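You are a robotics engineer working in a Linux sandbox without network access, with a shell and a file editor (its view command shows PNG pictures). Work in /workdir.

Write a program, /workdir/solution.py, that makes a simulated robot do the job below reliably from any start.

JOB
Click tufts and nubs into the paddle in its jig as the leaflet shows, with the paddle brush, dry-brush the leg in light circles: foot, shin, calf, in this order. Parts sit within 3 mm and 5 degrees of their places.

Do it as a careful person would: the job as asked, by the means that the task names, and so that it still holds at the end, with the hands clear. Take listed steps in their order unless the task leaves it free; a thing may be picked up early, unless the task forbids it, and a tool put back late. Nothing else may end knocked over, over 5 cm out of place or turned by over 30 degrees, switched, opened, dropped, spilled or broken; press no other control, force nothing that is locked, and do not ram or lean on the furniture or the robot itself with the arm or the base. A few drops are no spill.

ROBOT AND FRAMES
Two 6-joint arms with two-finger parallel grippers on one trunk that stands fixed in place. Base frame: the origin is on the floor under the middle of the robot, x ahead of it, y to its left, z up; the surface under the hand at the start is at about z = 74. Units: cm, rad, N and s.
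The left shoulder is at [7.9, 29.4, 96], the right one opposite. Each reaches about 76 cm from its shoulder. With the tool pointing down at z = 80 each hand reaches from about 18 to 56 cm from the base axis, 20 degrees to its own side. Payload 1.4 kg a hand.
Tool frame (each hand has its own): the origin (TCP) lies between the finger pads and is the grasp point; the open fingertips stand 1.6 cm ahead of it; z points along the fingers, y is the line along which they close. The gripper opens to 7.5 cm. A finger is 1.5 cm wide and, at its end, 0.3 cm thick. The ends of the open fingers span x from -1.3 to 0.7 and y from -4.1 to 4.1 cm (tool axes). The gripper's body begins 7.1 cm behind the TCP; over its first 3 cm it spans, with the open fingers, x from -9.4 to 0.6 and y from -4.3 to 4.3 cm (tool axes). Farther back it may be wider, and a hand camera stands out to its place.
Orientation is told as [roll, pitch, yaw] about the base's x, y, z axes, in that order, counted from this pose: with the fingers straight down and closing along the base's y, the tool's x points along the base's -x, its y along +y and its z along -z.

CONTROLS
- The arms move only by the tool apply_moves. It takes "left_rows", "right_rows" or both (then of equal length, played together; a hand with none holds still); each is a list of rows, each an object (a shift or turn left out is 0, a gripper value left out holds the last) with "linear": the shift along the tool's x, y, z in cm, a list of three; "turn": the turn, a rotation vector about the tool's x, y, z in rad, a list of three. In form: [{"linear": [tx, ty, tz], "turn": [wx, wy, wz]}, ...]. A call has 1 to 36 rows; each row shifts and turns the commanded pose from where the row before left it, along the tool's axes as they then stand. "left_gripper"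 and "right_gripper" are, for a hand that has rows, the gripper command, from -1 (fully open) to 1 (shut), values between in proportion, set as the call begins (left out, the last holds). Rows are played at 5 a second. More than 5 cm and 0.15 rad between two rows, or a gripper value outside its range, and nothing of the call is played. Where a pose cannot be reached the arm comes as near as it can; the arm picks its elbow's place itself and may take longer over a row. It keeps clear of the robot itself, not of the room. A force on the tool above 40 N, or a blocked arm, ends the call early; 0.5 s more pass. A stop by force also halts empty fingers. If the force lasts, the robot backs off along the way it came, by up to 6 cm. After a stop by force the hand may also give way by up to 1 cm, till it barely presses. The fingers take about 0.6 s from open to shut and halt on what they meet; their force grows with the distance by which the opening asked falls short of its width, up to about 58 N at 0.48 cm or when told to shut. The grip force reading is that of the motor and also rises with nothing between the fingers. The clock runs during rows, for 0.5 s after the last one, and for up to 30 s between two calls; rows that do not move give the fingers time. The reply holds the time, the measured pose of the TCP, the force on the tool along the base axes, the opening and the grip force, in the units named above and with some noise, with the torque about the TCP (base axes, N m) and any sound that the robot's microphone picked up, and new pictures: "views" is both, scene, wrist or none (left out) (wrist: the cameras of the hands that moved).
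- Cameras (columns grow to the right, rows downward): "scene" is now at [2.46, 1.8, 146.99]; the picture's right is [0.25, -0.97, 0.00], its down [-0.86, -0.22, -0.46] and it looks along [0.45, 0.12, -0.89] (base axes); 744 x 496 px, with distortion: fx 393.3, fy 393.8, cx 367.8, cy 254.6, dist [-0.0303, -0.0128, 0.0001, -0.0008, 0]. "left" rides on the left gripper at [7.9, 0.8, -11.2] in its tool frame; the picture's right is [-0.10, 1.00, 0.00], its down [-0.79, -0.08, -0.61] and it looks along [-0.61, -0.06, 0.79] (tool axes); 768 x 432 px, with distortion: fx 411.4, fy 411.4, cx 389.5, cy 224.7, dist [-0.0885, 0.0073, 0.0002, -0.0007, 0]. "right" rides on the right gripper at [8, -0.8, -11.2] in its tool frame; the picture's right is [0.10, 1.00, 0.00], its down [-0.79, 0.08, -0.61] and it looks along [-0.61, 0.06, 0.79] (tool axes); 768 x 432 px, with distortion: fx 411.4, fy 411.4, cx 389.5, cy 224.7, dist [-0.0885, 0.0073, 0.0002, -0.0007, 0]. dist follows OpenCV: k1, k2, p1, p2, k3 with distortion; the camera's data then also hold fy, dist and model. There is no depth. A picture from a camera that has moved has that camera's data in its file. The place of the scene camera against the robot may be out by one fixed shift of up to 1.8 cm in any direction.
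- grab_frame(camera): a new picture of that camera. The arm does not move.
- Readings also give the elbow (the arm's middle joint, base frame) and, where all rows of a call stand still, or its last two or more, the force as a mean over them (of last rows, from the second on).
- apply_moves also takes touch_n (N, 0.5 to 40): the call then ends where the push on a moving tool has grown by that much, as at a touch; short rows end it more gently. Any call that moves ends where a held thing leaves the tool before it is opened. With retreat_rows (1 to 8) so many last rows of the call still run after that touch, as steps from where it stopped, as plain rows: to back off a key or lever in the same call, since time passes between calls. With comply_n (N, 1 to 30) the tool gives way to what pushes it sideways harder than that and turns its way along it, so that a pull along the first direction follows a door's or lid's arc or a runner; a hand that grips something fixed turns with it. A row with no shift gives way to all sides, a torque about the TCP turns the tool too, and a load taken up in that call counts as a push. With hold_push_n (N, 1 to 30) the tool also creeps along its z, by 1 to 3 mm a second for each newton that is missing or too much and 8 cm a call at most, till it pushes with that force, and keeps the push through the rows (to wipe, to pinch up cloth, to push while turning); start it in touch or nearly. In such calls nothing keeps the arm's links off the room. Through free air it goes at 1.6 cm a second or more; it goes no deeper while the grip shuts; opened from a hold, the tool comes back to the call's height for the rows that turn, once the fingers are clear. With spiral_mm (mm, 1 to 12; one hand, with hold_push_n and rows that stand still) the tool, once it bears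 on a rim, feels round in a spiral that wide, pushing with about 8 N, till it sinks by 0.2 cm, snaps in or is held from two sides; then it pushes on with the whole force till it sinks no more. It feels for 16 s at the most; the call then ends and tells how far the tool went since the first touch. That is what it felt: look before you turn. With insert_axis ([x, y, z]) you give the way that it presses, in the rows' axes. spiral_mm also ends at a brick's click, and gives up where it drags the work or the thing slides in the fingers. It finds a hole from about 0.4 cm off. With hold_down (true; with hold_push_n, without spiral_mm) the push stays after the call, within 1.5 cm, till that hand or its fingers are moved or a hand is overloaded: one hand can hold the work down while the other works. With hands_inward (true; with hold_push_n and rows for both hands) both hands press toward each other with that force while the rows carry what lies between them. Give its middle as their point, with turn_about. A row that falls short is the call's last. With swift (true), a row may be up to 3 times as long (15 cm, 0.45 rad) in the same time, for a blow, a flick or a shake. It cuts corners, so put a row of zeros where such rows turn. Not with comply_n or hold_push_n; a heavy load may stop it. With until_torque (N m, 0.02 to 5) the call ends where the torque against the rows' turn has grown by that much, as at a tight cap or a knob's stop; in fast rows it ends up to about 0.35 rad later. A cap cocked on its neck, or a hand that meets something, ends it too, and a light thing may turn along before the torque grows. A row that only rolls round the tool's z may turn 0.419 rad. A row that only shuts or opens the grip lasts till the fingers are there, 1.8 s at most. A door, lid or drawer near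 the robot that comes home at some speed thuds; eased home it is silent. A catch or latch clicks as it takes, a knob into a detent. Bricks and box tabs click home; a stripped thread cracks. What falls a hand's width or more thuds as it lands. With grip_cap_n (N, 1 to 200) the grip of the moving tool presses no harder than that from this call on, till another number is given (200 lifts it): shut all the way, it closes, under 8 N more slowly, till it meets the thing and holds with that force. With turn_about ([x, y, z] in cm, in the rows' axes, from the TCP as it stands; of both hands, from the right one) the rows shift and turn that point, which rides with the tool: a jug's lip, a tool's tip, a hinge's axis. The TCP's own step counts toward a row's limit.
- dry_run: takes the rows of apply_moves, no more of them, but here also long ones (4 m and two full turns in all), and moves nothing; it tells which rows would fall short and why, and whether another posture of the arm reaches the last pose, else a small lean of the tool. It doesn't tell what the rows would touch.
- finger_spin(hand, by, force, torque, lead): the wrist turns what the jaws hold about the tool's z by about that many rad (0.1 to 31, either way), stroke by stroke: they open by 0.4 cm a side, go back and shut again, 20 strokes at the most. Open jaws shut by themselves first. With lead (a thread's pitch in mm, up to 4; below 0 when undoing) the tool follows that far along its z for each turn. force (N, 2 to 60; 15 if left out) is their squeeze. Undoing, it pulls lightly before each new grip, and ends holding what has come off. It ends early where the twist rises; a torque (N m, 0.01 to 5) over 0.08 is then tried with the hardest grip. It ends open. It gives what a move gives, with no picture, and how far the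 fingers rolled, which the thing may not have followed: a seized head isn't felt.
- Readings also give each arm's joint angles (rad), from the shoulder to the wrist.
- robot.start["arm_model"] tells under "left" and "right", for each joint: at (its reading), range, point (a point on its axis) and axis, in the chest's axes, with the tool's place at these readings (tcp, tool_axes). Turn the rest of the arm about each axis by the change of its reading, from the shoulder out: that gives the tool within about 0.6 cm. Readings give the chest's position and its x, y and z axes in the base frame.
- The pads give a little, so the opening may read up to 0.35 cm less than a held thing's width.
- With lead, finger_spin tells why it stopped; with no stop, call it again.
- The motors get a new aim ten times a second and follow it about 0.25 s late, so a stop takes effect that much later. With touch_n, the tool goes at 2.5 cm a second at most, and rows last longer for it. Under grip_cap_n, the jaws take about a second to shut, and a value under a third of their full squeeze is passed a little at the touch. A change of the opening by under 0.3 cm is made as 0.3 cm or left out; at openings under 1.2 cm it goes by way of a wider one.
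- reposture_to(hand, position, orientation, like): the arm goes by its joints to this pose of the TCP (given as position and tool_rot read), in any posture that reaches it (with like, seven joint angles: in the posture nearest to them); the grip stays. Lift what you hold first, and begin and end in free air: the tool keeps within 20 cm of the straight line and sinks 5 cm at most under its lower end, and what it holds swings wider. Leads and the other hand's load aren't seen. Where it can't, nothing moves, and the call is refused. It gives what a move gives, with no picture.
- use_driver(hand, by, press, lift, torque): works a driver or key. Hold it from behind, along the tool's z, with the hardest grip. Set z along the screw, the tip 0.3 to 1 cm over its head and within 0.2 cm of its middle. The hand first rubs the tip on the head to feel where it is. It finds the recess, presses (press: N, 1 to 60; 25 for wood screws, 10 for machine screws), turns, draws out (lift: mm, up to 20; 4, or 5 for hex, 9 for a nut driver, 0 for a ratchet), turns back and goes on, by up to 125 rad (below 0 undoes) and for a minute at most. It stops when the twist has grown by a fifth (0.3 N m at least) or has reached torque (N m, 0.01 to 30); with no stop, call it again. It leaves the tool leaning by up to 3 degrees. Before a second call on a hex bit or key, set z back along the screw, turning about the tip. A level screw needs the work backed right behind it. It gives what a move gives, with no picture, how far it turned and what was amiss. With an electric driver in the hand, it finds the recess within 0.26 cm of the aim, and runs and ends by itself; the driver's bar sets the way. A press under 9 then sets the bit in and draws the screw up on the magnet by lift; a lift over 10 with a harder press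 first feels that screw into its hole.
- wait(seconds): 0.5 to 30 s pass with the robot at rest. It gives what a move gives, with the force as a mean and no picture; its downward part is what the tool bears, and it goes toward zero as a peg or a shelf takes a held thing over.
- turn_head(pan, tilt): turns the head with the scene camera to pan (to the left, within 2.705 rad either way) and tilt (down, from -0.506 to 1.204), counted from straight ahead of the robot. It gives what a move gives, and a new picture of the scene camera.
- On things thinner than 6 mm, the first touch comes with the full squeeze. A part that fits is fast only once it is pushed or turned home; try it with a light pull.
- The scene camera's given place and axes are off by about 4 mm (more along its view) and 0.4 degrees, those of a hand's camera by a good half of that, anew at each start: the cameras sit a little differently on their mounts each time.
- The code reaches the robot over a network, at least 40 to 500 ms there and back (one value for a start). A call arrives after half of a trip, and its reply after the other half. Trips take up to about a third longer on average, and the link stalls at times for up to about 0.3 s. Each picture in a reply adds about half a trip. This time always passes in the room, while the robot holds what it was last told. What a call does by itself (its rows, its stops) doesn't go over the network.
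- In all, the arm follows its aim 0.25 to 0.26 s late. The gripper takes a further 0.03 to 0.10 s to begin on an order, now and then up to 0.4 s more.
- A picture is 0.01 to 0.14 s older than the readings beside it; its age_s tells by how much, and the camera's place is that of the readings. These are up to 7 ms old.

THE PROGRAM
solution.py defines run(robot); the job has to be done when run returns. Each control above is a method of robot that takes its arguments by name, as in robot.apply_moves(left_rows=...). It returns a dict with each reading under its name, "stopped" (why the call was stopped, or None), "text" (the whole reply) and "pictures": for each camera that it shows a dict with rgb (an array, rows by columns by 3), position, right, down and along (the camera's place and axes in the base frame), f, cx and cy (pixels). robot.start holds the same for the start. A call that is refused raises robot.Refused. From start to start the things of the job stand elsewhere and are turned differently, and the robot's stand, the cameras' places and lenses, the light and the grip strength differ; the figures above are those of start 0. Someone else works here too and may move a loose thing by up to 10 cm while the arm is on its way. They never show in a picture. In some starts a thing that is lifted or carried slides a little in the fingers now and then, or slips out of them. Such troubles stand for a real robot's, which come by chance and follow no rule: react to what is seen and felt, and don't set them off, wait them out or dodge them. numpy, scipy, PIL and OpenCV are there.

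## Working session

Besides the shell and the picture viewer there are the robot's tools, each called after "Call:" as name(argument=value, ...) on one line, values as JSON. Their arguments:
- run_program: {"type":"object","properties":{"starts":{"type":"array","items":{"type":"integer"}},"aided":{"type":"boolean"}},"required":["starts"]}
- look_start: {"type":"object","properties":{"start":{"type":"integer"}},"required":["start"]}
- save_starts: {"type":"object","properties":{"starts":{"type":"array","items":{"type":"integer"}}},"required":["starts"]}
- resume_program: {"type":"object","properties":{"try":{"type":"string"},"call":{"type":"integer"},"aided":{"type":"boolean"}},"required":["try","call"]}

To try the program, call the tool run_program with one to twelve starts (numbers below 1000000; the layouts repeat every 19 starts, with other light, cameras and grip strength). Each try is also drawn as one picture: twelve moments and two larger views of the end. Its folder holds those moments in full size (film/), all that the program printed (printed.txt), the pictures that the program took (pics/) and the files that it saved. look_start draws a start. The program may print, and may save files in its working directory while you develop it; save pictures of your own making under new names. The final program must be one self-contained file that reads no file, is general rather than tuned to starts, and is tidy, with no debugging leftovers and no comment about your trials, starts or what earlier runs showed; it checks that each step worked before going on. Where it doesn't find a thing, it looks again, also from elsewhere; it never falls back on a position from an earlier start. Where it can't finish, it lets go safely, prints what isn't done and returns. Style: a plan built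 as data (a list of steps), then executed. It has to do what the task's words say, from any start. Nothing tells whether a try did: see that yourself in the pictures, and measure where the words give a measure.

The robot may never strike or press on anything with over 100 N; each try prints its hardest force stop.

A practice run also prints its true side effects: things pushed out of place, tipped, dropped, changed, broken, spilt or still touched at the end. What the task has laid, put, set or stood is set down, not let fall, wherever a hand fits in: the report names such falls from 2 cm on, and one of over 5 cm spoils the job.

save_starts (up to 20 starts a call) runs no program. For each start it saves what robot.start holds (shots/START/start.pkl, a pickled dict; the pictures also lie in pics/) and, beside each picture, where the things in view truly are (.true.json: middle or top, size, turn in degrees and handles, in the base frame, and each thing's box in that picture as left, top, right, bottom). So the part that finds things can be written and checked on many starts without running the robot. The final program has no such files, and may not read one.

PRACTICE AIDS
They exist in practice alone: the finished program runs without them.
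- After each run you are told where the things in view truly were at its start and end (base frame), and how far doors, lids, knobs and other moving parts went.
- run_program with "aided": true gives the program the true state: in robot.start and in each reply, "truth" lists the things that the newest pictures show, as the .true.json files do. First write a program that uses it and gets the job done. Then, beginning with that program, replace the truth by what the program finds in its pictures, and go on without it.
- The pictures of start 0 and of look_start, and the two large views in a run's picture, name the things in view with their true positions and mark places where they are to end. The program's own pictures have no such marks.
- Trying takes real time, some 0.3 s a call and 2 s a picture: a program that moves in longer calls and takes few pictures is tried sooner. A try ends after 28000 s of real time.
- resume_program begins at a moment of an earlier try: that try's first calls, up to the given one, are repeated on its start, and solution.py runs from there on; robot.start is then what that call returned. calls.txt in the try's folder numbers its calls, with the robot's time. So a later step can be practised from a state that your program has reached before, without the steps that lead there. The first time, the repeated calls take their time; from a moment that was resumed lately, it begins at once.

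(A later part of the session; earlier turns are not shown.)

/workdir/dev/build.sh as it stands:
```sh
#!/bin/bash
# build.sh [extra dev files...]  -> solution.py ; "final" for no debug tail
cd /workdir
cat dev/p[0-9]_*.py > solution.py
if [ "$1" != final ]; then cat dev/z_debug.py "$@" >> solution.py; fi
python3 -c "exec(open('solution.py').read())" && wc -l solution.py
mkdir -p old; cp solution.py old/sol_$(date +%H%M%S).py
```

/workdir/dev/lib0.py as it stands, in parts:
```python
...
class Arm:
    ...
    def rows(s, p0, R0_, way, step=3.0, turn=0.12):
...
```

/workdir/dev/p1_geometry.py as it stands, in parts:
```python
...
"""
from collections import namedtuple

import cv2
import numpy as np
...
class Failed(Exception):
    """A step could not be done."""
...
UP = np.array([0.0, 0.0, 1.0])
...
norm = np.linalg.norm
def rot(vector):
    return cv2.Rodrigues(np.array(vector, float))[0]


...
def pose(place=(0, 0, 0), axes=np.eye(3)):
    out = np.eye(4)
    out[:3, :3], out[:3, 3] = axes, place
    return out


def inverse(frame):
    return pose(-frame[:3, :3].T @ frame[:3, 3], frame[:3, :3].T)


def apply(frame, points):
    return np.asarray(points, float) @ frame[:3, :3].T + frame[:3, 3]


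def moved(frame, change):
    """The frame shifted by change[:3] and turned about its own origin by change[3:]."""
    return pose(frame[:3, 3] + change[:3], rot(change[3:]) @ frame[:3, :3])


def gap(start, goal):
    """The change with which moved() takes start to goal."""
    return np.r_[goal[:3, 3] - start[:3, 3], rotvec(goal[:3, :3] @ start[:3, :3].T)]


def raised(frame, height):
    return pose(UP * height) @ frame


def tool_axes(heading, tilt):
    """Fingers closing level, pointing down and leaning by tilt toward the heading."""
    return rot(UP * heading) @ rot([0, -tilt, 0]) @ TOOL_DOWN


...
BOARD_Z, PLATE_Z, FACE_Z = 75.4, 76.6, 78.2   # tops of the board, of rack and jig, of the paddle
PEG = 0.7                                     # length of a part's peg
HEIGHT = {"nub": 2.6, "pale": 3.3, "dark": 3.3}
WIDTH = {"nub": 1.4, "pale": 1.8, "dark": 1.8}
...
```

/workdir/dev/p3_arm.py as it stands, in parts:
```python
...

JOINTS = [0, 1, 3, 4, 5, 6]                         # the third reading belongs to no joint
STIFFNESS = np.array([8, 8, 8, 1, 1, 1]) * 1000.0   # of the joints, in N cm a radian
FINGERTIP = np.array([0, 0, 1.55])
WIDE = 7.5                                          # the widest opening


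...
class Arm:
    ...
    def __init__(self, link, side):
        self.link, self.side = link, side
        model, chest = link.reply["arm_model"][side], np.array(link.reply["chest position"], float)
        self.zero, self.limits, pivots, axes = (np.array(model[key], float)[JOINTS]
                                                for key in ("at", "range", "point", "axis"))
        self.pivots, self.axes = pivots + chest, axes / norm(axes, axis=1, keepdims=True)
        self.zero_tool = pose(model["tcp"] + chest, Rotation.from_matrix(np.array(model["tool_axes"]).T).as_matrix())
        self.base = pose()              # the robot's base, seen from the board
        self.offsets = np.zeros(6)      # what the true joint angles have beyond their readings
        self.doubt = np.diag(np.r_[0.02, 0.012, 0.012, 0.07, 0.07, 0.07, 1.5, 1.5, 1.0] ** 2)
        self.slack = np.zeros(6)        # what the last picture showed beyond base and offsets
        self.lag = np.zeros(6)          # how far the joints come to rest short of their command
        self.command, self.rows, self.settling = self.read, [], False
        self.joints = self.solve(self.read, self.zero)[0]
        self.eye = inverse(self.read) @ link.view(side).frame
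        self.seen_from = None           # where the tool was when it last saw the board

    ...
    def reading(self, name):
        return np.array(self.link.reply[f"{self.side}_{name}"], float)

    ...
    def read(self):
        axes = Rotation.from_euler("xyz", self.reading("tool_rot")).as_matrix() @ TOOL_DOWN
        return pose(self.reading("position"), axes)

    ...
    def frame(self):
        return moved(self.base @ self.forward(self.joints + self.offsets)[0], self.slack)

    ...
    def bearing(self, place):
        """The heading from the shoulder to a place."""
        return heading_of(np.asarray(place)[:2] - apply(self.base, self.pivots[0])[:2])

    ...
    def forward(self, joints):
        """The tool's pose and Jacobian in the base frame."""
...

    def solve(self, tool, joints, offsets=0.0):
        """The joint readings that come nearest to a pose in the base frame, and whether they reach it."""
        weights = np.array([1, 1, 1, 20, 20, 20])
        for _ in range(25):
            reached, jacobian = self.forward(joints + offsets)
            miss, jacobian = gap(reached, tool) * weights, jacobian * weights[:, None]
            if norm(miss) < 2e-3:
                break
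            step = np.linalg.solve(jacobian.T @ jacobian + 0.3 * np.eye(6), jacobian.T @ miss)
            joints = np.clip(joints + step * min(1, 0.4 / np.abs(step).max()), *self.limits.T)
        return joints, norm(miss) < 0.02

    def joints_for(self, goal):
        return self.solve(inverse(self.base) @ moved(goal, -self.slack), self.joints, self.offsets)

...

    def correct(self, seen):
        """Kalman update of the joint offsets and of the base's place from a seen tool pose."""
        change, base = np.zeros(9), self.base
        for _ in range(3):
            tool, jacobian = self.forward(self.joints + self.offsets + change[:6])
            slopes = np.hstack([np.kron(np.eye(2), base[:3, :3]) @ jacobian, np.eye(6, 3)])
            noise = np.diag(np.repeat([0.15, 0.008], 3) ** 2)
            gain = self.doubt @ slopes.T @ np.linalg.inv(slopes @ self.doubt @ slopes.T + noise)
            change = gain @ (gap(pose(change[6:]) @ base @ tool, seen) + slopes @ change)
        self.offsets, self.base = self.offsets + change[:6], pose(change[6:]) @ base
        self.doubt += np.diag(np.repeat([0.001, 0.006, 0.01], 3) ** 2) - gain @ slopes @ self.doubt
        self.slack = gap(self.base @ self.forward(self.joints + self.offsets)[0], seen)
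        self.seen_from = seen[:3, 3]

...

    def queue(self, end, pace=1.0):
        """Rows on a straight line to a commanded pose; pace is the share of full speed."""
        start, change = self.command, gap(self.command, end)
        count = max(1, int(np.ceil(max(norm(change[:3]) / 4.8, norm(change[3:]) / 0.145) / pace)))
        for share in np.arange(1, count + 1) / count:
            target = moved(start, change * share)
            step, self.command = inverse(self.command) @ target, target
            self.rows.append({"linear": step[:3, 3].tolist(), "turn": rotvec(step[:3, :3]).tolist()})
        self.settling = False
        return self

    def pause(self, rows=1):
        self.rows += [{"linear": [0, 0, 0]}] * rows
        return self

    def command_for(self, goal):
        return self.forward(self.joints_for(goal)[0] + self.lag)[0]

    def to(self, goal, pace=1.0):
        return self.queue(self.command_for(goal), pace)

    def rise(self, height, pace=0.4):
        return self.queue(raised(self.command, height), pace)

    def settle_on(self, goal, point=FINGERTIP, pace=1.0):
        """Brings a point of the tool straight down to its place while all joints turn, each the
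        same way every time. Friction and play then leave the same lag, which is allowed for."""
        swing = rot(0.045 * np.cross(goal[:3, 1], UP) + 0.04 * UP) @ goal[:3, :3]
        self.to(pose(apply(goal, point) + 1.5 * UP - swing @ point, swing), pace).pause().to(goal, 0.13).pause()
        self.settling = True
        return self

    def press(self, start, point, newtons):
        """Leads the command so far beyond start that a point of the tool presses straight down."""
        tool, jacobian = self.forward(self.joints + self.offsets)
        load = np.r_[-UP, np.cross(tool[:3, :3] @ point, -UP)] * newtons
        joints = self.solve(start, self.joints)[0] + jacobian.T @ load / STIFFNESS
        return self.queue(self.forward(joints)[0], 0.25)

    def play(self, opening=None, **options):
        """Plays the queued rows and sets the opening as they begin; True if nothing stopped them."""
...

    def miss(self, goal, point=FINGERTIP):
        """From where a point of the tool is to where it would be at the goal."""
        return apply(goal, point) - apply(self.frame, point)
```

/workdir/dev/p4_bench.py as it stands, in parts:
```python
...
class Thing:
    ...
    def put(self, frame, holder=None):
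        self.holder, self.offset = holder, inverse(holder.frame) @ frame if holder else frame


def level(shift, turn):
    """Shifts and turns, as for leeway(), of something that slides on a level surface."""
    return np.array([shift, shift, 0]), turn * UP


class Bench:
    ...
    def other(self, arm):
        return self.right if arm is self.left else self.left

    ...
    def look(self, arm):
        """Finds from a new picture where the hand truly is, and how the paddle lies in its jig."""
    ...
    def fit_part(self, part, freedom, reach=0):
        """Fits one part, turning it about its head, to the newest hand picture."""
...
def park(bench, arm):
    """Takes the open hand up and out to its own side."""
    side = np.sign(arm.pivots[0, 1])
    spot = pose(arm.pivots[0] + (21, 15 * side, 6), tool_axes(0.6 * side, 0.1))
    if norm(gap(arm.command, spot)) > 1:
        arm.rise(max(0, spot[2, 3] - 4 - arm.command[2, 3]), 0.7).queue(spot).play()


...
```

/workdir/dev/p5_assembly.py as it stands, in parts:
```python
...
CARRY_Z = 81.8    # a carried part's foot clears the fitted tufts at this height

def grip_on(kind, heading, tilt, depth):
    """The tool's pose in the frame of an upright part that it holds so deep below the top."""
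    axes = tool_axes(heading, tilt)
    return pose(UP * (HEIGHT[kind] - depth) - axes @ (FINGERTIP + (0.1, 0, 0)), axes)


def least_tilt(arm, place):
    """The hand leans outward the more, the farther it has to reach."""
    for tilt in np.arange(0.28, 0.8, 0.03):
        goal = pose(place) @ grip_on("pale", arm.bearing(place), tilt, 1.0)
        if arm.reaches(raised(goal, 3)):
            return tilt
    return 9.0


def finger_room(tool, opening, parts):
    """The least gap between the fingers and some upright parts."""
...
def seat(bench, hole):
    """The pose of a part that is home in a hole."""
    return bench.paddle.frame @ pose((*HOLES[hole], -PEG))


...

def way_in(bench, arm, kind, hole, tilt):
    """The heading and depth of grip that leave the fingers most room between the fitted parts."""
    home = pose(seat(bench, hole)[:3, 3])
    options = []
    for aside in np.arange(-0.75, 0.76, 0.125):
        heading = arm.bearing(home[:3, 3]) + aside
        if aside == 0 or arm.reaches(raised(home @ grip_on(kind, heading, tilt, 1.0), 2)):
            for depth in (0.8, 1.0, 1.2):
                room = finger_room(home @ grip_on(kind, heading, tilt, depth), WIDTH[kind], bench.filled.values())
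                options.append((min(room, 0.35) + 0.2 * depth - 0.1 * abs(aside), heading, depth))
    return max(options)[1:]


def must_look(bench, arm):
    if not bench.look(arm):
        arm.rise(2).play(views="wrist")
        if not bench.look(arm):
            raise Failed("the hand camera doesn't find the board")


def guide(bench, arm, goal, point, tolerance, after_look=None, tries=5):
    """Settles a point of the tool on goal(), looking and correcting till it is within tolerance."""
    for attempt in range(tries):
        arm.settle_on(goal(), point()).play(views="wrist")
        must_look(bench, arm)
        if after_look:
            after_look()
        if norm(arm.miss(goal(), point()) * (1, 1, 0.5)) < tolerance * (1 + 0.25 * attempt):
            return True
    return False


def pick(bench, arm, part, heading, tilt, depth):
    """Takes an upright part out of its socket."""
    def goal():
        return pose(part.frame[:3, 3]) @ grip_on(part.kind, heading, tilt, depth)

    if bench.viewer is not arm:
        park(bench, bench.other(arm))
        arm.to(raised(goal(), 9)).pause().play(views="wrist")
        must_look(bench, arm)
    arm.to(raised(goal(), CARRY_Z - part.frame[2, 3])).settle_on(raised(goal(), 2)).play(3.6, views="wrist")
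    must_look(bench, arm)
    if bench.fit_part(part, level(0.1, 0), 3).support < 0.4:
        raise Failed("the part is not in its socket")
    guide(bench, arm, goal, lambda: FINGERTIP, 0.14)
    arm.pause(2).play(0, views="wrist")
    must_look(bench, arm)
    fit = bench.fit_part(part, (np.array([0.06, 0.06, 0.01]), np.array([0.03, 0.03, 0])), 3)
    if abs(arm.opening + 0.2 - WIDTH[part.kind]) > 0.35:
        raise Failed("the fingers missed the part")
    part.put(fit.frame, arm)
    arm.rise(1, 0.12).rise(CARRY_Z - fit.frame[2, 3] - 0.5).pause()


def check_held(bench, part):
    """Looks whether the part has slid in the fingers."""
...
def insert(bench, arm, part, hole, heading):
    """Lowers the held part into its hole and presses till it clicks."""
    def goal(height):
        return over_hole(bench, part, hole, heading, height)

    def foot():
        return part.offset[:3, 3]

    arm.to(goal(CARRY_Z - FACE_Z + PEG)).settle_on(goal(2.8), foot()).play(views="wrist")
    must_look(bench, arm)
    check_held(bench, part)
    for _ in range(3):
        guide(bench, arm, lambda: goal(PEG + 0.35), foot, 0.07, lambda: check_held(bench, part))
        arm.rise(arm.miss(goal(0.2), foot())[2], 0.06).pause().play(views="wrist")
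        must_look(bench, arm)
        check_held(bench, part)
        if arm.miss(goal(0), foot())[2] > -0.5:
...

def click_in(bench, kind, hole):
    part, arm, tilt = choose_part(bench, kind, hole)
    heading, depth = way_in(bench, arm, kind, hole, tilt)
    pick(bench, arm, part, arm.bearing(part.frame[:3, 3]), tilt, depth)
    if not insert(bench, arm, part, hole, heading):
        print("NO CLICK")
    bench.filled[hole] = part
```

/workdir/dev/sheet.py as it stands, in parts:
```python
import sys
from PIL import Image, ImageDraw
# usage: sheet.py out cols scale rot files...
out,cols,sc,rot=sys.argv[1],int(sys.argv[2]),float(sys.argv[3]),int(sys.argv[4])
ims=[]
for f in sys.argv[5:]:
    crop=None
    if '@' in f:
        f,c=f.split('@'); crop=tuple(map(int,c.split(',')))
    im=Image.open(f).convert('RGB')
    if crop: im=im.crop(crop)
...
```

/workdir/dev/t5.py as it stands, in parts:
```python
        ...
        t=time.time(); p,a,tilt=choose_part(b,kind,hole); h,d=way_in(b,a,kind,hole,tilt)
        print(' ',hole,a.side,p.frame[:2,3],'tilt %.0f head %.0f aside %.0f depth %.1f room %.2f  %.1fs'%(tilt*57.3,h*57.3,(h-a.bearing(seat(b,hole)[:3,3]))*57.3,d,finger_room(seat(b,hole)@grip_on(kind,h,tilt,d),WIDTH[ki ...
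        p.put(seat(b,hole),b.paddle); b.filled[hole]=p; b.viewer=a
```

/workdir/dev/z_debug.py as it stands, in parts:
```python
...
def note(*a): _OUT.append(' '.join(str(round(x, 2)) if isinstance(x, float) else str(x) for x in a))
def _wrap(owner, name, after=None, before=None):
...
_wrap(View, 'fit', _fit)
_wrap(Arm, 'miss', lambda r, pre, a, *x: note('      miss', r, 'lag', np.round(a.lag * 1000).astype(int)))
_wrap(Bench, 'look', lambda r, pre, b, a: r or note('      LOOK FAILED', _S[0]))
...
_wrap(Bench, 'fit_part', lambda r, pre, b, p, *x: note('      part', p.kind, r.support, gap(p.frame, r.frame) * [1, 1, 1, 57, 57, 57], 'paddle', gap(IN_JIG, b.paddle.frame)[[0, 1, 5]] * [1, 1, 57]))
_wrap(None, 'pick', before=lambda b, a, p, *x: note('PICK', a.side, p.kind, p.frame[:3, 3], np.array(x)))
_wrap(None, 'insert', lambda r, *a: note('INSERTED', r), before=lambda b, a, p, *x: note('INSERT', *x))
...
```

```bash
cd /workdir; grep ^ID runs/007_start0/notes.txt | cut -c4-200 | sed 's/read \[[^]]*\] //; s/  */ /g; s/\] \[[^]]*\] tip/] tip/'
```

```text
far t9.7 e [-0.03 0.01 0.21] dq [ -1 -15 18 -15 0 13] F [-0.40 1.40 0.80] tip [-3.78 -14.39 85.56]
still t11.1 e [-0.04 0.04 0.21] dq [ -1 -17 22 -18 -1 8] F [-0.90 0.40 0.90] tip [-3.79 -14.36 85.56]
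still t12.2 e [-0.04 0.05 0.20] dq [ -1 -17 22 -18 -1 8] F [-1.10 0.80 0.80] tip [-3.79 -14.35 85.55]
still t13.2 e [-0.04 0.05 0.19] dq [ -1 -17 23 -18 -1 8] F [-0.70 0.30 0.50] tip [-3.79 -14.35 85.54]
settle t15.7 e [-0.08 0.21 0.18] dq [ 1 -8 5 5 11 9] F [0.20 -0.80 1.70] tip [-3.07 -13.98 78.28]
settle t18.0 e [-0.05 0.17 0.23] dq [ 0 -7 1 8 7 9] F [-2.70 1.70 1.60] tip [-3.05 -14.02 78.33]
still t19.1 e [-0.05 0.16 0.22] dq [ 0 -6 1 8 7 10] F [-1.50 0.70 1.50] tip [-3.05 -14.03 78.32]
still t20.1 e [-0.05 0.16 0.21] dq [ 0 -6 1 8 7 10] F [-1.70 1.20 1.40] tip [-3.05 -14.03 78.31]
still t22.0 e [-0.05 0.16 0.20] dq [ 0 -6 1 7 7 8] F [-2.10 0.40 1.50] tip [-3.05 -14.03 78.30]
settle t24.3 e [-0.18 0.18 0.15] dq [ 0 -5 2 11 5 9] F [-5.00 2.10 0.90] tip [-3.18 -14.01 78.25]
settle t26.6 e [-0.01 0.05 0.25] dq [ 2 -3 -6 12 10 13] F [0.30 -0.40 1.20] tip [-3.00 -14.14 78.35]
still t27.6 e [-0.01 0.02 0.24] dq [ 2 -2 -7 12 9 13] F [0.00 -0.80 0.90] tip [-3.00 -14.17 78.34]
still t28.7 e [-0.02 0.03 0.23] dq [ 2 -3 -6 11 9 13] F [-0.60 0.30 1.50] tip [-3.01 -14.16 78.33]
still t30.7 e [-0.02 0.04 0.22] dq [ 2 -3 -5 11 9 13] F [0.10 -0.10 1.10] tip [-3.01 -14.15 78.32]
fwd1 t31.9 e [-0.07 0.09 0.23] dq [ 1 -7 3 5 8 12] F [-4.40 3.50 0.30] tip [-2.94 -14.19 78.33]
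fwd1 t33.2 e [0.06 0.03 0.22] dq [ 0 -5 -1 3 8 11] F [-4.90 2.00 1.00] tip [-2.70 -14.35 78.32]
fwd1 t34.5 e [0.16 -0.01 0.22] dq [ 0 -5 2 -4 7 11] F [-4.10 2.30 0.20] tip [-2.47 -14.49 78.32]
fwd-1 t35.8 e [0.04 0.05 0.05] dq [ 0 0 -2 3 7 10] F [2.70 -3.00 -0.90] tip [-2.72 -14.32 78.15]
fwd-1 t37.1 e [-0.01 0.17 -0.08] dq [-1 2 -1 5 7 10] F [3.10 -3.00 -1.10] tip [-2.89 -14.11 78.02]
fwd-1 t38.4 e [-0.09 0.17 -0.13] dq [ 0 6 -6 13 8 10] F [4.60 -3.80 -1.40] tip [-3.10 -14.01 77.97]
fwd-1 t39.7 e [-0.13 0.16 -0.15] dq [ 1 5 -4 11 8 11] F [3.50 -2.90 -0.50] tip [-3.26 -13.92 77.95]
fwd1 t41.0 e [-0.00 0.10 0.01] dq [ 0 2 -4 7 7 9] F [-1.60 1.00 -1.50] tip [-3.00 -14.09 78.11]
side1 t42.3 e [-0.04 0.06 0.01] dq [ 1 1 -3 7 8 12] F [-0.80 0.60 -0.50] tip [-2.95 -14.01 78.11]
side1 t43.6 e [-0.02 0.03 0.05] dq [ 1 2 -6 9 8 12] F [-2.60 1.00 -0.30] tip [-2.83 -13.92 78.15]
side1 t45.0 e [-0.03 0.07 0.06] dq [ 1 -1 -1 5 8 12] F [1.80 -1.20 -0.40] tip [-2.75 -13.77 78.16]
side-1 t46.4 e [0.01 0.09 0.04] dq [ 0 0 -2 5 7 9] F [0.90 -0.90 0.00] tip [-2.80 -13.86 78.14]
side-1 t47.6 e [0.06 0.16 0.03] dq [-2 2 -5 8 6 6] F [0.70 -0.90 -0.10] tip [-2.85 -13.91 78.13]
side-1 t48.9 e [-0.02 0.24 -0.06] dq [-2 0 2 4 7 4] F [3.10 -1.10 -0.10] tip [-3.02 -13.95 78.04]
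side-1 t50.1 e [-0.05 0.25 -0.03] dq [-2 0 0 8 6 2] F [4.80 -2.20 -0.70] tip [-3.14 -14.05 78.07]
side1 t51.4 e [-0.10 0.19 -0.04] dq [-1 0 0 8 4 4] F [-0.60 1.30 0.10] tip [-3.11 -14.00 78.06]
up1 t52.7 e [-0.09 0.18 -0.16] dq [-1 1 4 1 4 4] F [1.80 -1.30 -1.70] tip [-3.09 -14.01 78.09]
up1 t54.0 e [-0.08 0.17 -0.30] dq [-1 4 5 -3 4 4] F [1.40 -1.50 -1.10] tip [-3.08 -14.02 78.10]
up1 t55.2 e [-0.03 0.18 -0.29] dq [-1 3 7 -7 4 3] F [2.30 -1.70 -1.50] tip [-3.03 -14.02 78.26]
up-1 t56.5 e [0.06 0.07 -0.10] dq [ 0 1 3 -5 7 5] F [2.10 -0.90 -0.80] tip [-2.93 -14.13 78.30]
up-1 t57.8 e [-0.04 0.12 -0.03] dq [ 0 -1 2 1 5 5] F [0.20 -0.10 -0.70] tip [-3.04 -14.07 78.22]
up-1 t59.1 e [-0.04 0.17 0.07] dq [-1 -2 0 7 4 4] F [0.10 -1.60 0.00] tip [-3.04 -14.02 78.17]
up-1 t60.3 e [-0.15 0.25 0.08] dq [-1 -6 7 5 3 3] F [-0.70 0.40 0.00] tip [-3.16 -13.94 78.03]
up1 t61.6 e [-0.08 0.23 -0.00] dq [-2 -3 5 3 4 4] F [-2.10 1.10 -1.10] tip [-3.08 -13.96 78.10]
low t65.2 e [0.01 0.16 0.30] dq [ 0 -4 -7 17 10 9] F [0.00 -0.20 1.60] tip [-3.02 -14.13 77.48]
down t66.7 e [0.02 0.14 0.33] dq [ 0 -4 -9 18 10 9] F [-1.00 0.80 1.20] tip [-3.00 -14.14 77.29]
down t68.2 e [-0.03 0.15 0.28] dq [ 0 -4 -5 15 7 7] F [-0.80 -0.40 2.70] tip [-3.05 -14.14 76.99]
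down t69.4 e [-0.07 0.14 0.37] dq [ 1 -6 -6 19 10 8] F [2.10 -1.70 7.70] tip [-3.06 -14.09 76.86]
still t70.9 e [-0.07 0.14 0.37] dq [ 0 -6 -6 19 7 7] F [0.90 -1.10 6.50] tip [-3.06 -14.10 76.86]
still t73.4 e [-0.07 0.14 0.37] dq [ 0 -6 -6 19 7 7] F [1.60 -1.30 7.10] tip [-3.06 -14.10 76.86]
down t74.7 e [-0.10 0.14 0.55] dq [ 1 -11 -6 23 7 8] F [-3.60 2.40 9.30] tip [-3.09 -14.10 76.79]
down t76.0 e [-0.12 0.14 0.75] dq [ 1 -13 -12 34 7 6] F [-2.40 2.10 14.30] tip [-3.06 -14.09 76.86]
down t77.5 e [-0.12 0.16 0.97] dq [ 1 -19 -9 36 7 8] F [-1.70 1.60 17.60] tip [-3.05 -14.07 76.83]
still t78.7 e [-0.13 0.15 0.96] dq [ 1 -19 -9 36 8 8] F [-3.70 3.50 17.20] tip [-3.06 -14.08 76.82]
still t81.2 e [-0.13 0.15 0.96] dq [ 1 -19 -9 36 8 8] F [-3.90 2.60 17.10] tip [-3.06 -14.08 76.82]
down t82.5 e [-0.12 0.20 1.14] dq [ 0 -21 -14 46 7 7] F [-6.30 3.30 22.00] tip [-3.05 -14.09 76.86]
up t84.0 e [-0.10 0.17 0.84] dq [ 0 -15 -10 35 7 7] F [-3.70 2.50 16.00] tip [-3.06 -14.09 76.86]
up t85.4 e [-0.07 0.14 0.53] dq [ 0 -9 -9 25 7 7] F [-2.00 1.20 11.00] tip [-3.02 -14.13 76.95]
up t86.7 e [-0.06 0.10 0.22] dq [ 1 -3 -5 14 7 6] F [-2.90 1.50 4.60] tip [-3.05 -14.09 76.86]
up t88.2 e [-0.06 0.12 -0.09] dq [ 1 2 -1 5 7 6] F [-0.30 -1.10 -1.20] tip [-3.05 -14.08 76.95]
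up t89.4 e [0.00 0.07 -0.33] dq [ 1 8 0 -4 7 8] F [0.60 0.70 -2.70] tip [-3.04 -14.11 76.95]
```

```bash
cd /workdir; python3 dev/sheet.py v/a.png 4 1 180 $(for s in 4:4 2:4 1:12; do ls runs/006_start${s%:*}/pics/*left.png | tail -${s#*:} | sed 's/$/@200,10,580,270/'; done);  grep ^ID runs/007_start4/notes.txt | sed 's/.* tip//' | tr '\n' ' '
```

```text
 [-3.55 -11.97 85.63]  [-3.59 -11.93 85.62]  [-3.58 -11.93 85.63]  [-3.58 -11.94 85.63]  [-3.03 -14.05 78.39]  [-3.05 -14.08 78.26]  [-3.06 -14.08 78.26]  [-3.06 -14.08 78.26]  [-3.06 -14.08 78.26]  [-3.01 -14.06 78.31]  [-3.07 -14.02 78.28]  [-3.07 -14.04 78.27]  [-3.07 -14.04 78.27]  [-3.04 -14.04 78.24]  [-2.92 -14.20 78.24]  [-2.62 -14.38 78.27]  [-2.44 -14.46 78.20]  [-2.59 -14.42 78.12]  [-2.84 -14.23 77.94]  [-3.20 -13.96 77.81]  [-3.24 -13.93 77.82]  [-3.09 -14.04 77.90]  [-3.01 -13.95 77.89]  [-2.89 -13.84 77.92]  [-2.83 -13.76 77.91]  [-2.81 -13.87 77.94]  [-2.84 -13.97 78.01]  [-2.94 -14.01 77.97]  [-2.98 -14.10 77.95]  [-2.93 -14.02 77.96]  [-2.94 -14.07 77.99]  [-2.89 -14.12 78.12]  [-2.81 -14.20 78.29]  [-2.85 -14.13 78.21]  [-3.00 -14.09 78.10]  [-2.99 -14.08 78.06]  [-2.97 -14.08 78.04]  [-3.00 -14.11 78.08]  [-3.12 -14.34 77.33]  [-3.08 -14.37 77.13]  [-3.16 -14.33 76.84]  [-3.15 -14.32 76.87]  [-3.15 -14.32 76.87]  [-3.15 -14.33 76.87]  [-3.14 -14.29 76.83]  [-3.15 -14.32 76.87]  [-3.18 -14.34 76.81]  [-3.18 -14.34 76.81]  [-3.18 -14.34 76.81]  [-3.14 -14.32 76.87]  [-3.14 -14.32 76.87]  [-3.15 -14.33 76.95]  [-3.14 -14.32 76.87]  [-3.13 -14.36 76.97]  [-3.13 -14.32 76.89] 
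```

View /workdir/v/a.png

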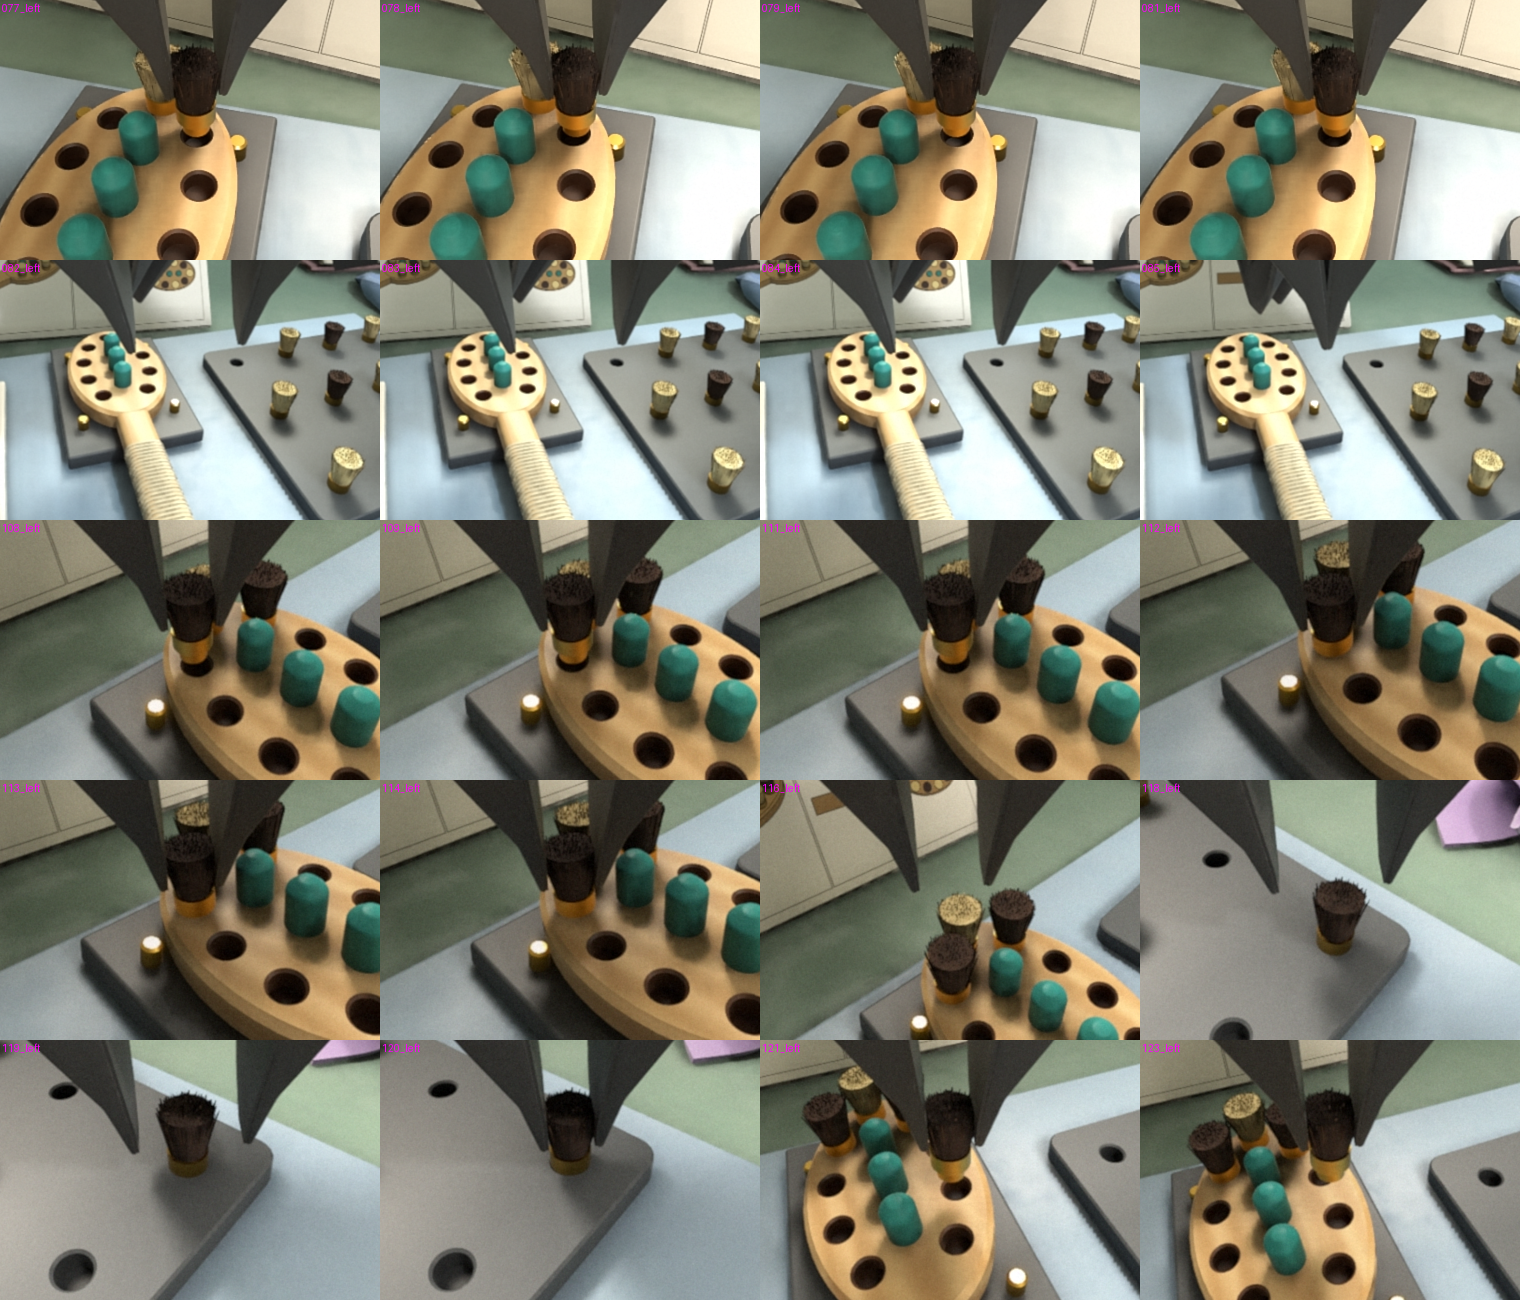

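```bash
cd /workdir && python3 - <<'E'
s=open('dev/p3_arm.py').read()
s=s.replace('''JOINTS = [0, 1, 3, 4, 5, 6]                         # the third reading belongs to no joint
STIFFNESS = np.array([8, 8, 8, 1, 1, 1]) * 1000.0   # of the joints, in N cm a radian
FINGERTIP = np.array([0, 0, 1.55])
WIDE = 7.5                                          # the widest opening
''','''JOINTS = [0, 1, 3, 4, 5, 6]           # the third reading belongs to no joint
FINGERTIP = np.array([0, 0, 1.55])
WIDE = 7.5                            # the widest opening
''')
s=s.replace('''        self.lag = np.zeros(6)          # how far the joints come to rest short of their command
        self.command, self.rows, self.settling = self.read, [], False
        self.joints = self.solve(self.read, self.zero)[0]
''','''        self.joints = self.aim = self.solve(self.read, self.zero)[0]    # as read and as commanded
        self.command, self.rows = self.read, []
''')
s=s.replace('''    def solve(self, tool, joints, offsets=0.0):
        """The joint readings that come nearest to a pose in the base frame, and whether they reach it."""
        weights = np.array([1, 1, 1, 20, 20, 20])
''','''    def solve(self, tool, joints, offsets=0.0, margin=0.0):
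        """The joint readings that come nearest to a pose in the base frame, and whether they reach
        it. They keep a margin from their limits, and more from a straight elbow."""
        weights = np.array([1, 1, 1, 20, 20, 20])
        low, high = self.limits[:, 0] + margin + (0, 0, 0.38 * (margin > 0), 0, 0, 0), self.limits[:, 1] - margin
''')
s=s.replace("*self.limits.T)\n        return joints","low, high)\n        return joints")
a=s.index('    def joints_for'); b=s.index('    def correct')
s=s[:a]+'''    def joints_for(self, goal, margin=0.04):
        return self.solve(inverse(self.base) @ moved(goal, -self.slack), self.aim, self.offsets, margin)

    def reaches(self, goal):
        return self.joints_for(goal, 0.16)[1]

'''+s[b:]
a=s.index('    def queue'); b=s.index('    def miss')
s=s[:a]+'''    def queue(self, end, pace=1.0):
        """Rows to a commanded pose, as straight as the arm can go; pace is the share of full speed."""
        start, change = self.command, gap(self.command, end)
        count = max(1, int(np.ceil(max(norm(change[:3]) / 4.5, norm(change[3:]) / 0.135) / pace)))
        for share in np.arange(1, count + 1) / count:
            self.aim = self.solve(moved(start, change * share), self.aim, margin=0.03)[0]
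            step = gap(pose(), inverse(self.command) @ self.forward(self.aim)[0])
            step /= max(1, norm(step[:3]) / 4.95, norm(step[3:]) / 0.149)
            self.command = self.command @ moved(pose(), step)
            self.rows.append({"linear": step[:3].tolist(), "turn": step[3:].tolist()})
        return self

    def pause(self, rows=1):
        self.rows += [{"linear": [0, 0, 0]}] * rows
        return self

    def to(self, goal, pace=1.0):
        return self.queue(self.forward(self.joints_for(goal)[0])[0], pace)

    def shift(self, way, pace=0.4):
        return self.queue(pose(way @ self.base[:3, :3]) @ self.command, pace)

    def rise(self, height, pace=0.4):
        return self.shift(UP * height, pace)

    def nudge(self, goal, point=FINGERTIP, pace=0.15):
        """Changes the command by what a point of the tool lacks to its place at the goal. The
        arm overdoes small steps outward and inward, and small turns only unsettle it."""
        way, turn = self.miss(goal, point), gap(self.frame, goal)[3:] @ self.base[:3, :3]
        outward = rot(UP * self.bearing(goal[:3, 3]))[:, 0]
        way = (way - outward * np.clip(0.35 * way @ outward, -0.1, 0.1)) @ self.base[:3, :3]
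        axes = rot(turn * (norm(turn) > 0.04)) @ self.command[:3, :3]
        return self.queue(pose(apply(self.command, point) + way - axes @ point, axes), pace).pause()

    def play(self, opening=None, **options):
        """Plays the queued rows and sets the opening as they begin; True if nothing stopped them."""
        rows, self.rows = self.rows or self.pause().rows, []
        if opening is not None:
            options[self.side + "_gripper"] = float(np.clip(1 - 2 * opening / WIDE, -1, 1))
        for first in range(0, len(rows), 36):
            reply = self.link("apply_moves", **{self.side + "_rows": rows[first:first + 36]}, **options)
            self.joints = self.solve(self.read, self.reading("joint angles")[JOINTS])[0]
            if reply["stopped"] or "out of reach" in reply["text"] or "now the measured" in reply["text"]:
                self.command, self.aim = self.read, self.joints
                return False
        return True

'''+s[b:]
open('dev/p3_arm.py','w').write(s)

s=open('dev/p4_bench.py').read()
s=s.replace("arm.rise(max(0, spot[2, 3] - 4 - arm.command[2, 3]), 0.7).queue(spot).play()","arm.rise(np.clip(spot[2, 3] - 4 - arm.command[2, 3], 0, 6), 0.7).queue(spot).play()")
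open('dev/p4_bench.py','w').write(s)

s=open('dev/p5_assembly.py').read()
s=s.replace('''def grip_on(kind, heading, tilt, depth):
    """The tool's pose in the frame of an upright part that it holds so deep below the top."""
    axes = tool_axes(heading, tilt)
    return pose(UP * (HEIGHT[kind] - depth) - axes @ (FINGERTIP + (0.1, 0, 0)), axes)
''','''def grip_on(kind, heading, tilt, depth=1.0, beyond=0.0):
    """The tool's pose in the frame of an upright part, with the fingertips so deep below its top
    and so far beyond its axis."""
    axes = tool_axes(heading, tilt)
    return pose(UP * (HEIGHT[kind] - depth) - axes @ (FINGERTIP + (beyond, 0, 0)), axes)
''').replace("tilt, 1.0)\n        if arm.reaches(raised(goal, 3))","tilt)\n        if arm.reaches(raised(goal, 3))")
a=s.index('def way_in'); b=s.index('def must_look')
s=s[:a]+'''def way_in(bench, arm, kind, hole, tilt):
    """The heading and the grip that leave the fingers most room between the fitted parts."""
    home = pose(seat(bench, hole)[:3, 3])
    near = [part for part in bench.filled.values() if norm(part.frame[:3, 3] - home[:3, 3]) < 3.5]
    options = []
    for aside in np.arange(-0.75, 0.76, 0.125):
        heading = arm.bearing(home[:3, 3]) + aside
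        if aside == 0 or arm.reaches(raised(home @ grip_on(kind, heading, tilt), 2)):
            for depth, beyond in product((1.0, 1.2) if kind == "nub" else (0.8, 1.0), (-0.35, -0.15, 0.1, 0.3)):
                room = finger_room(home @ grip_on(kind, heading, tilt, depth, beyond), WIDTH[kind] + 0.2, near)
                merit = min(room, 0.5) + 0.3 * depth - 0.2 * abs(aside) - 0.2 * abs(beyond - 0.1)
                options.append((merit, heading, (tilt, depth, beyond)))
    return max(options)[1:]


'''+s[b:]
a=s.index('def guide'); b=s.index('    arm.pause(2).play(0')
s=s[:a]+'''def pick(bench, arm, part, heading, grip):
    """Takes an upright part out of its socket."""
    goal = pose(part.frame[:3, 3]) @ grip_on(part.kind, heading, *grip)
    if bench.viewer is not arm:
        park(bench, bench.other(arm))
        arm.to(raised(goal, 9)).pause().play(views="wrist")
        must_look(bench, arm)
    arm.to(raised(goal, CARRY_Z - part.frame[2, 3])).to(raised(goal, 2), 0.3).pause().play(3.6, views="wrist")
    must_look(bench, arm)
    if bench.fit_part(part, level(0.1, 0), 3).support < 0.4:
        raise Failed("the part is not in its socket")
    for attempt in range(4):
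        arm.nudge(goal).play(views="wrist")
        must_look(bench, arm)
        if norm(arm.miss(goal) @ goal[:3, :3] * (1, 0.7, 0.8)) < 0.16 + 0.04 * attempt:
            break
'''+s[b:]
a=s.index('    arm.to(goal(CARRY_Z'); b=s.index('def click_in')
s=s[:a]+'''    def lower(height, pace=0.15):
        arm.nudge(goal(height), foot(), pace).play(views="wrist")
        must_look(bench, arm)
        check_held(bench, part)
        return arm.miss(goal(0), foot())

    arm.to(goal(CARRY_Z - FACE_Z + PEG)).pause().to(goal(2.6), 0.2).pause().play(views="wrist")
    must_look(bench, arm)
    check_held(bench, part)
    for _ in range(3):
        lower(1.5)
        for attempt, height in enumerate((1.15, 1.05, 1.0, 0.95, 0.95)):
            if norm(lower(height)[:2]) < 0.08 + 0.015 * attempt:
                break
        if lower(0.2, 0.06)[2] > -0.5:
            break
    else:
        raise Failed("the peg doesn't find its hole")
    for depth in (1.15, 0.35, 0.35):
        arm.rise(-depth, 0.08).pause().play(views="wrist")
        clicked = "snap" in bench.link.reply["text"]
        bench.look(arm)
        check_held(bench, part)
        if clicked:
            break
    arm.queue(arm.read, 0.2).play()
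    arm.play(WIDTH[part.kind] + 0.3)
    part.put(seat(bench, hole), bench.paddle)
    arm.rise(1.5, 0.15).rise(3).pause().play(views="wrist")
    must_look(bench, arm)
    return clicked


'''+s[b:]
s=s.replace("heading, depth = way_in","heading, grip = way_in").replace("arm.bearing(part.frame[:3, 3]), tilt, depth)","arm.bearing(part.frame[:3, 3]), grip)")
open('dev/p5_assembly.py','w').write(s)
s=open('dev/p1_geometry.py').read()
s=s.replace("from collections import namedtuple\n","from collections import namedtuple\nfrom itertools import product\n")
open('dev/p1_geometry.py','w').write(s)
s=open('dev/z_debug.py').read()
s=s.replace("_wrap(Arm, 'miss', lambda r, pre, a, *x: note('      miss', r, 'lag', np.round(a.lag * 1000).astype(int)))","_wrap(Arm, 'miss', lambda r, pre, a, *x: 'miss' in _OUT[-1] or note('      miss', r))").replace("np.array(x)))","np.hstack(x)))")
open('dev/z_debug.py','w').write(s)
s=open('dev/t5.py').read()
s=s.replace("depth %.1f room","depth %s room").replace("*57.3,d,finger","*57.3,d[1:],finger").replace("grip_on(kind,h,tilt,d),WIDTH[kind]","grip_on(kind,h,*d),WIDTH[kind]+.2")
open('dev/t5.py','w').write(s)
E
python3 dev/t5.py | grep -v 'room [19]\|room 0.[5-9]'; dev/build.sh
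```

```text
(46.4, 15.3)
  middle near left [ 0.70 -11.50] tilt 16 head -7 aside 14 depth (1.2, 0.1) room 0.49  0.1s
  first right left [-14.30 -17.00] tilt 16 head 22 aside 43 depth (1.0, 0.1) room 0.15  0.2s
  first left left [-14.30 -28.00] tilt 16 head -38 aside -21 depth (1.0, 0.1) room 0.26  0.2s
  second right left [-6.80 -11.50] tilt 16 head 6 aside 29 depth (1.0, 0.1) room 0.47  0.2s
  second left left [-6.80 -22.50] tilt 16 head -16 aside 0 depth (1.0, 0.1) room 0.45  0.2s
  fourth right right [ 0.70 -28.00] tilt 23 head 35 aside -14 depth (0.8, -0.35) room 0.23  0.1s
  fourth left left [ 0.70 -17.00] tilt 16 head -12 aside 7 depth (1.0, -0.35) room 0.42  0.1s
(56.4, 20.3)
  first right left [ 0.70 -22.50] tilt 30 head 31 aside 43 depth (1.0, 0.1) room 0.22  0.5s
  first left left [-14.30 -17.00] tilt 18 head -37 aside -29 depth (1.0, 0.1) room 0.26  0.3s
  second right left [-14.30 -11.50] tilt 16 head 8 aside 21 depth (1.0, 0.1) room 0.47  0.5s
  second left left [-6.80 -11.50] tilt 16 head -8 aside 0 depth (1.0, 0.1) room 0.47  0.4s
  fourth right left [-6.80 -22.50] tilt 16 head 15 aside 29 depth (0.8, -0.35) room 0.46  0.3s
(56.4, 5.3)
  middle near right [-6.80 -28.00] tilt 28 head 29 aside -7 depth (1.2, 0.1) room 0.48  0.2s
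  first right left [-6.80 -17.00] tilt 30 head -26 aside 0 depth (1.0, 0.1) room -0.00  0.6s
  first left left [-14.30 -28.00] tilt 37 head -66 aside -43 depth (1.0, -0.35) room 0.48  0.4s
  second right right [-6.80 -22.50] tilt 32 head 18 aside -14 depth (0.8, 0.3) room 0.38  0.5s
  second left left [-6.80 -11.50] tilt 21 head -9 aside 14 depth (1.0, 0.1) room 0.49  0.4s
  fourth right right [ 0.70 -17.00] tilt 25 head 14 aside -21 depth (1.0, -0.35) room 0.49  0.3s
  fourth left right [ 0.70 -28.00] tilt 30 head 38 aside 0 depth (1.0, 0.1) room 0.01  0.2s
(51.4, 10.3)
  first right left [-14.30 -17.00] tilt 16 head -24 aside 0 depth (1.0, 0.1) room -0.02  0.3s
  first left left [-6.80 -17.00] tilt 16 head -34 aside -14 depth (1.0, 0.1) room 0.23  0.2s
  second left left [-6.80 -11.50] tilt 16 head -13 aside 7 depth (1.0, 0.1) room 0.47  0.3s
  fourth right right [ 0.70 -28.00] tilt 23 head 21 aside -21 depth (1.0, -0.35) room 0.42  0.2s
  fourth left right [ 0.70 -17.00] tilt 28 head 38 aside -7 depth (1.0, 0.1) room 0.01  0.1s
930 solution.py
```

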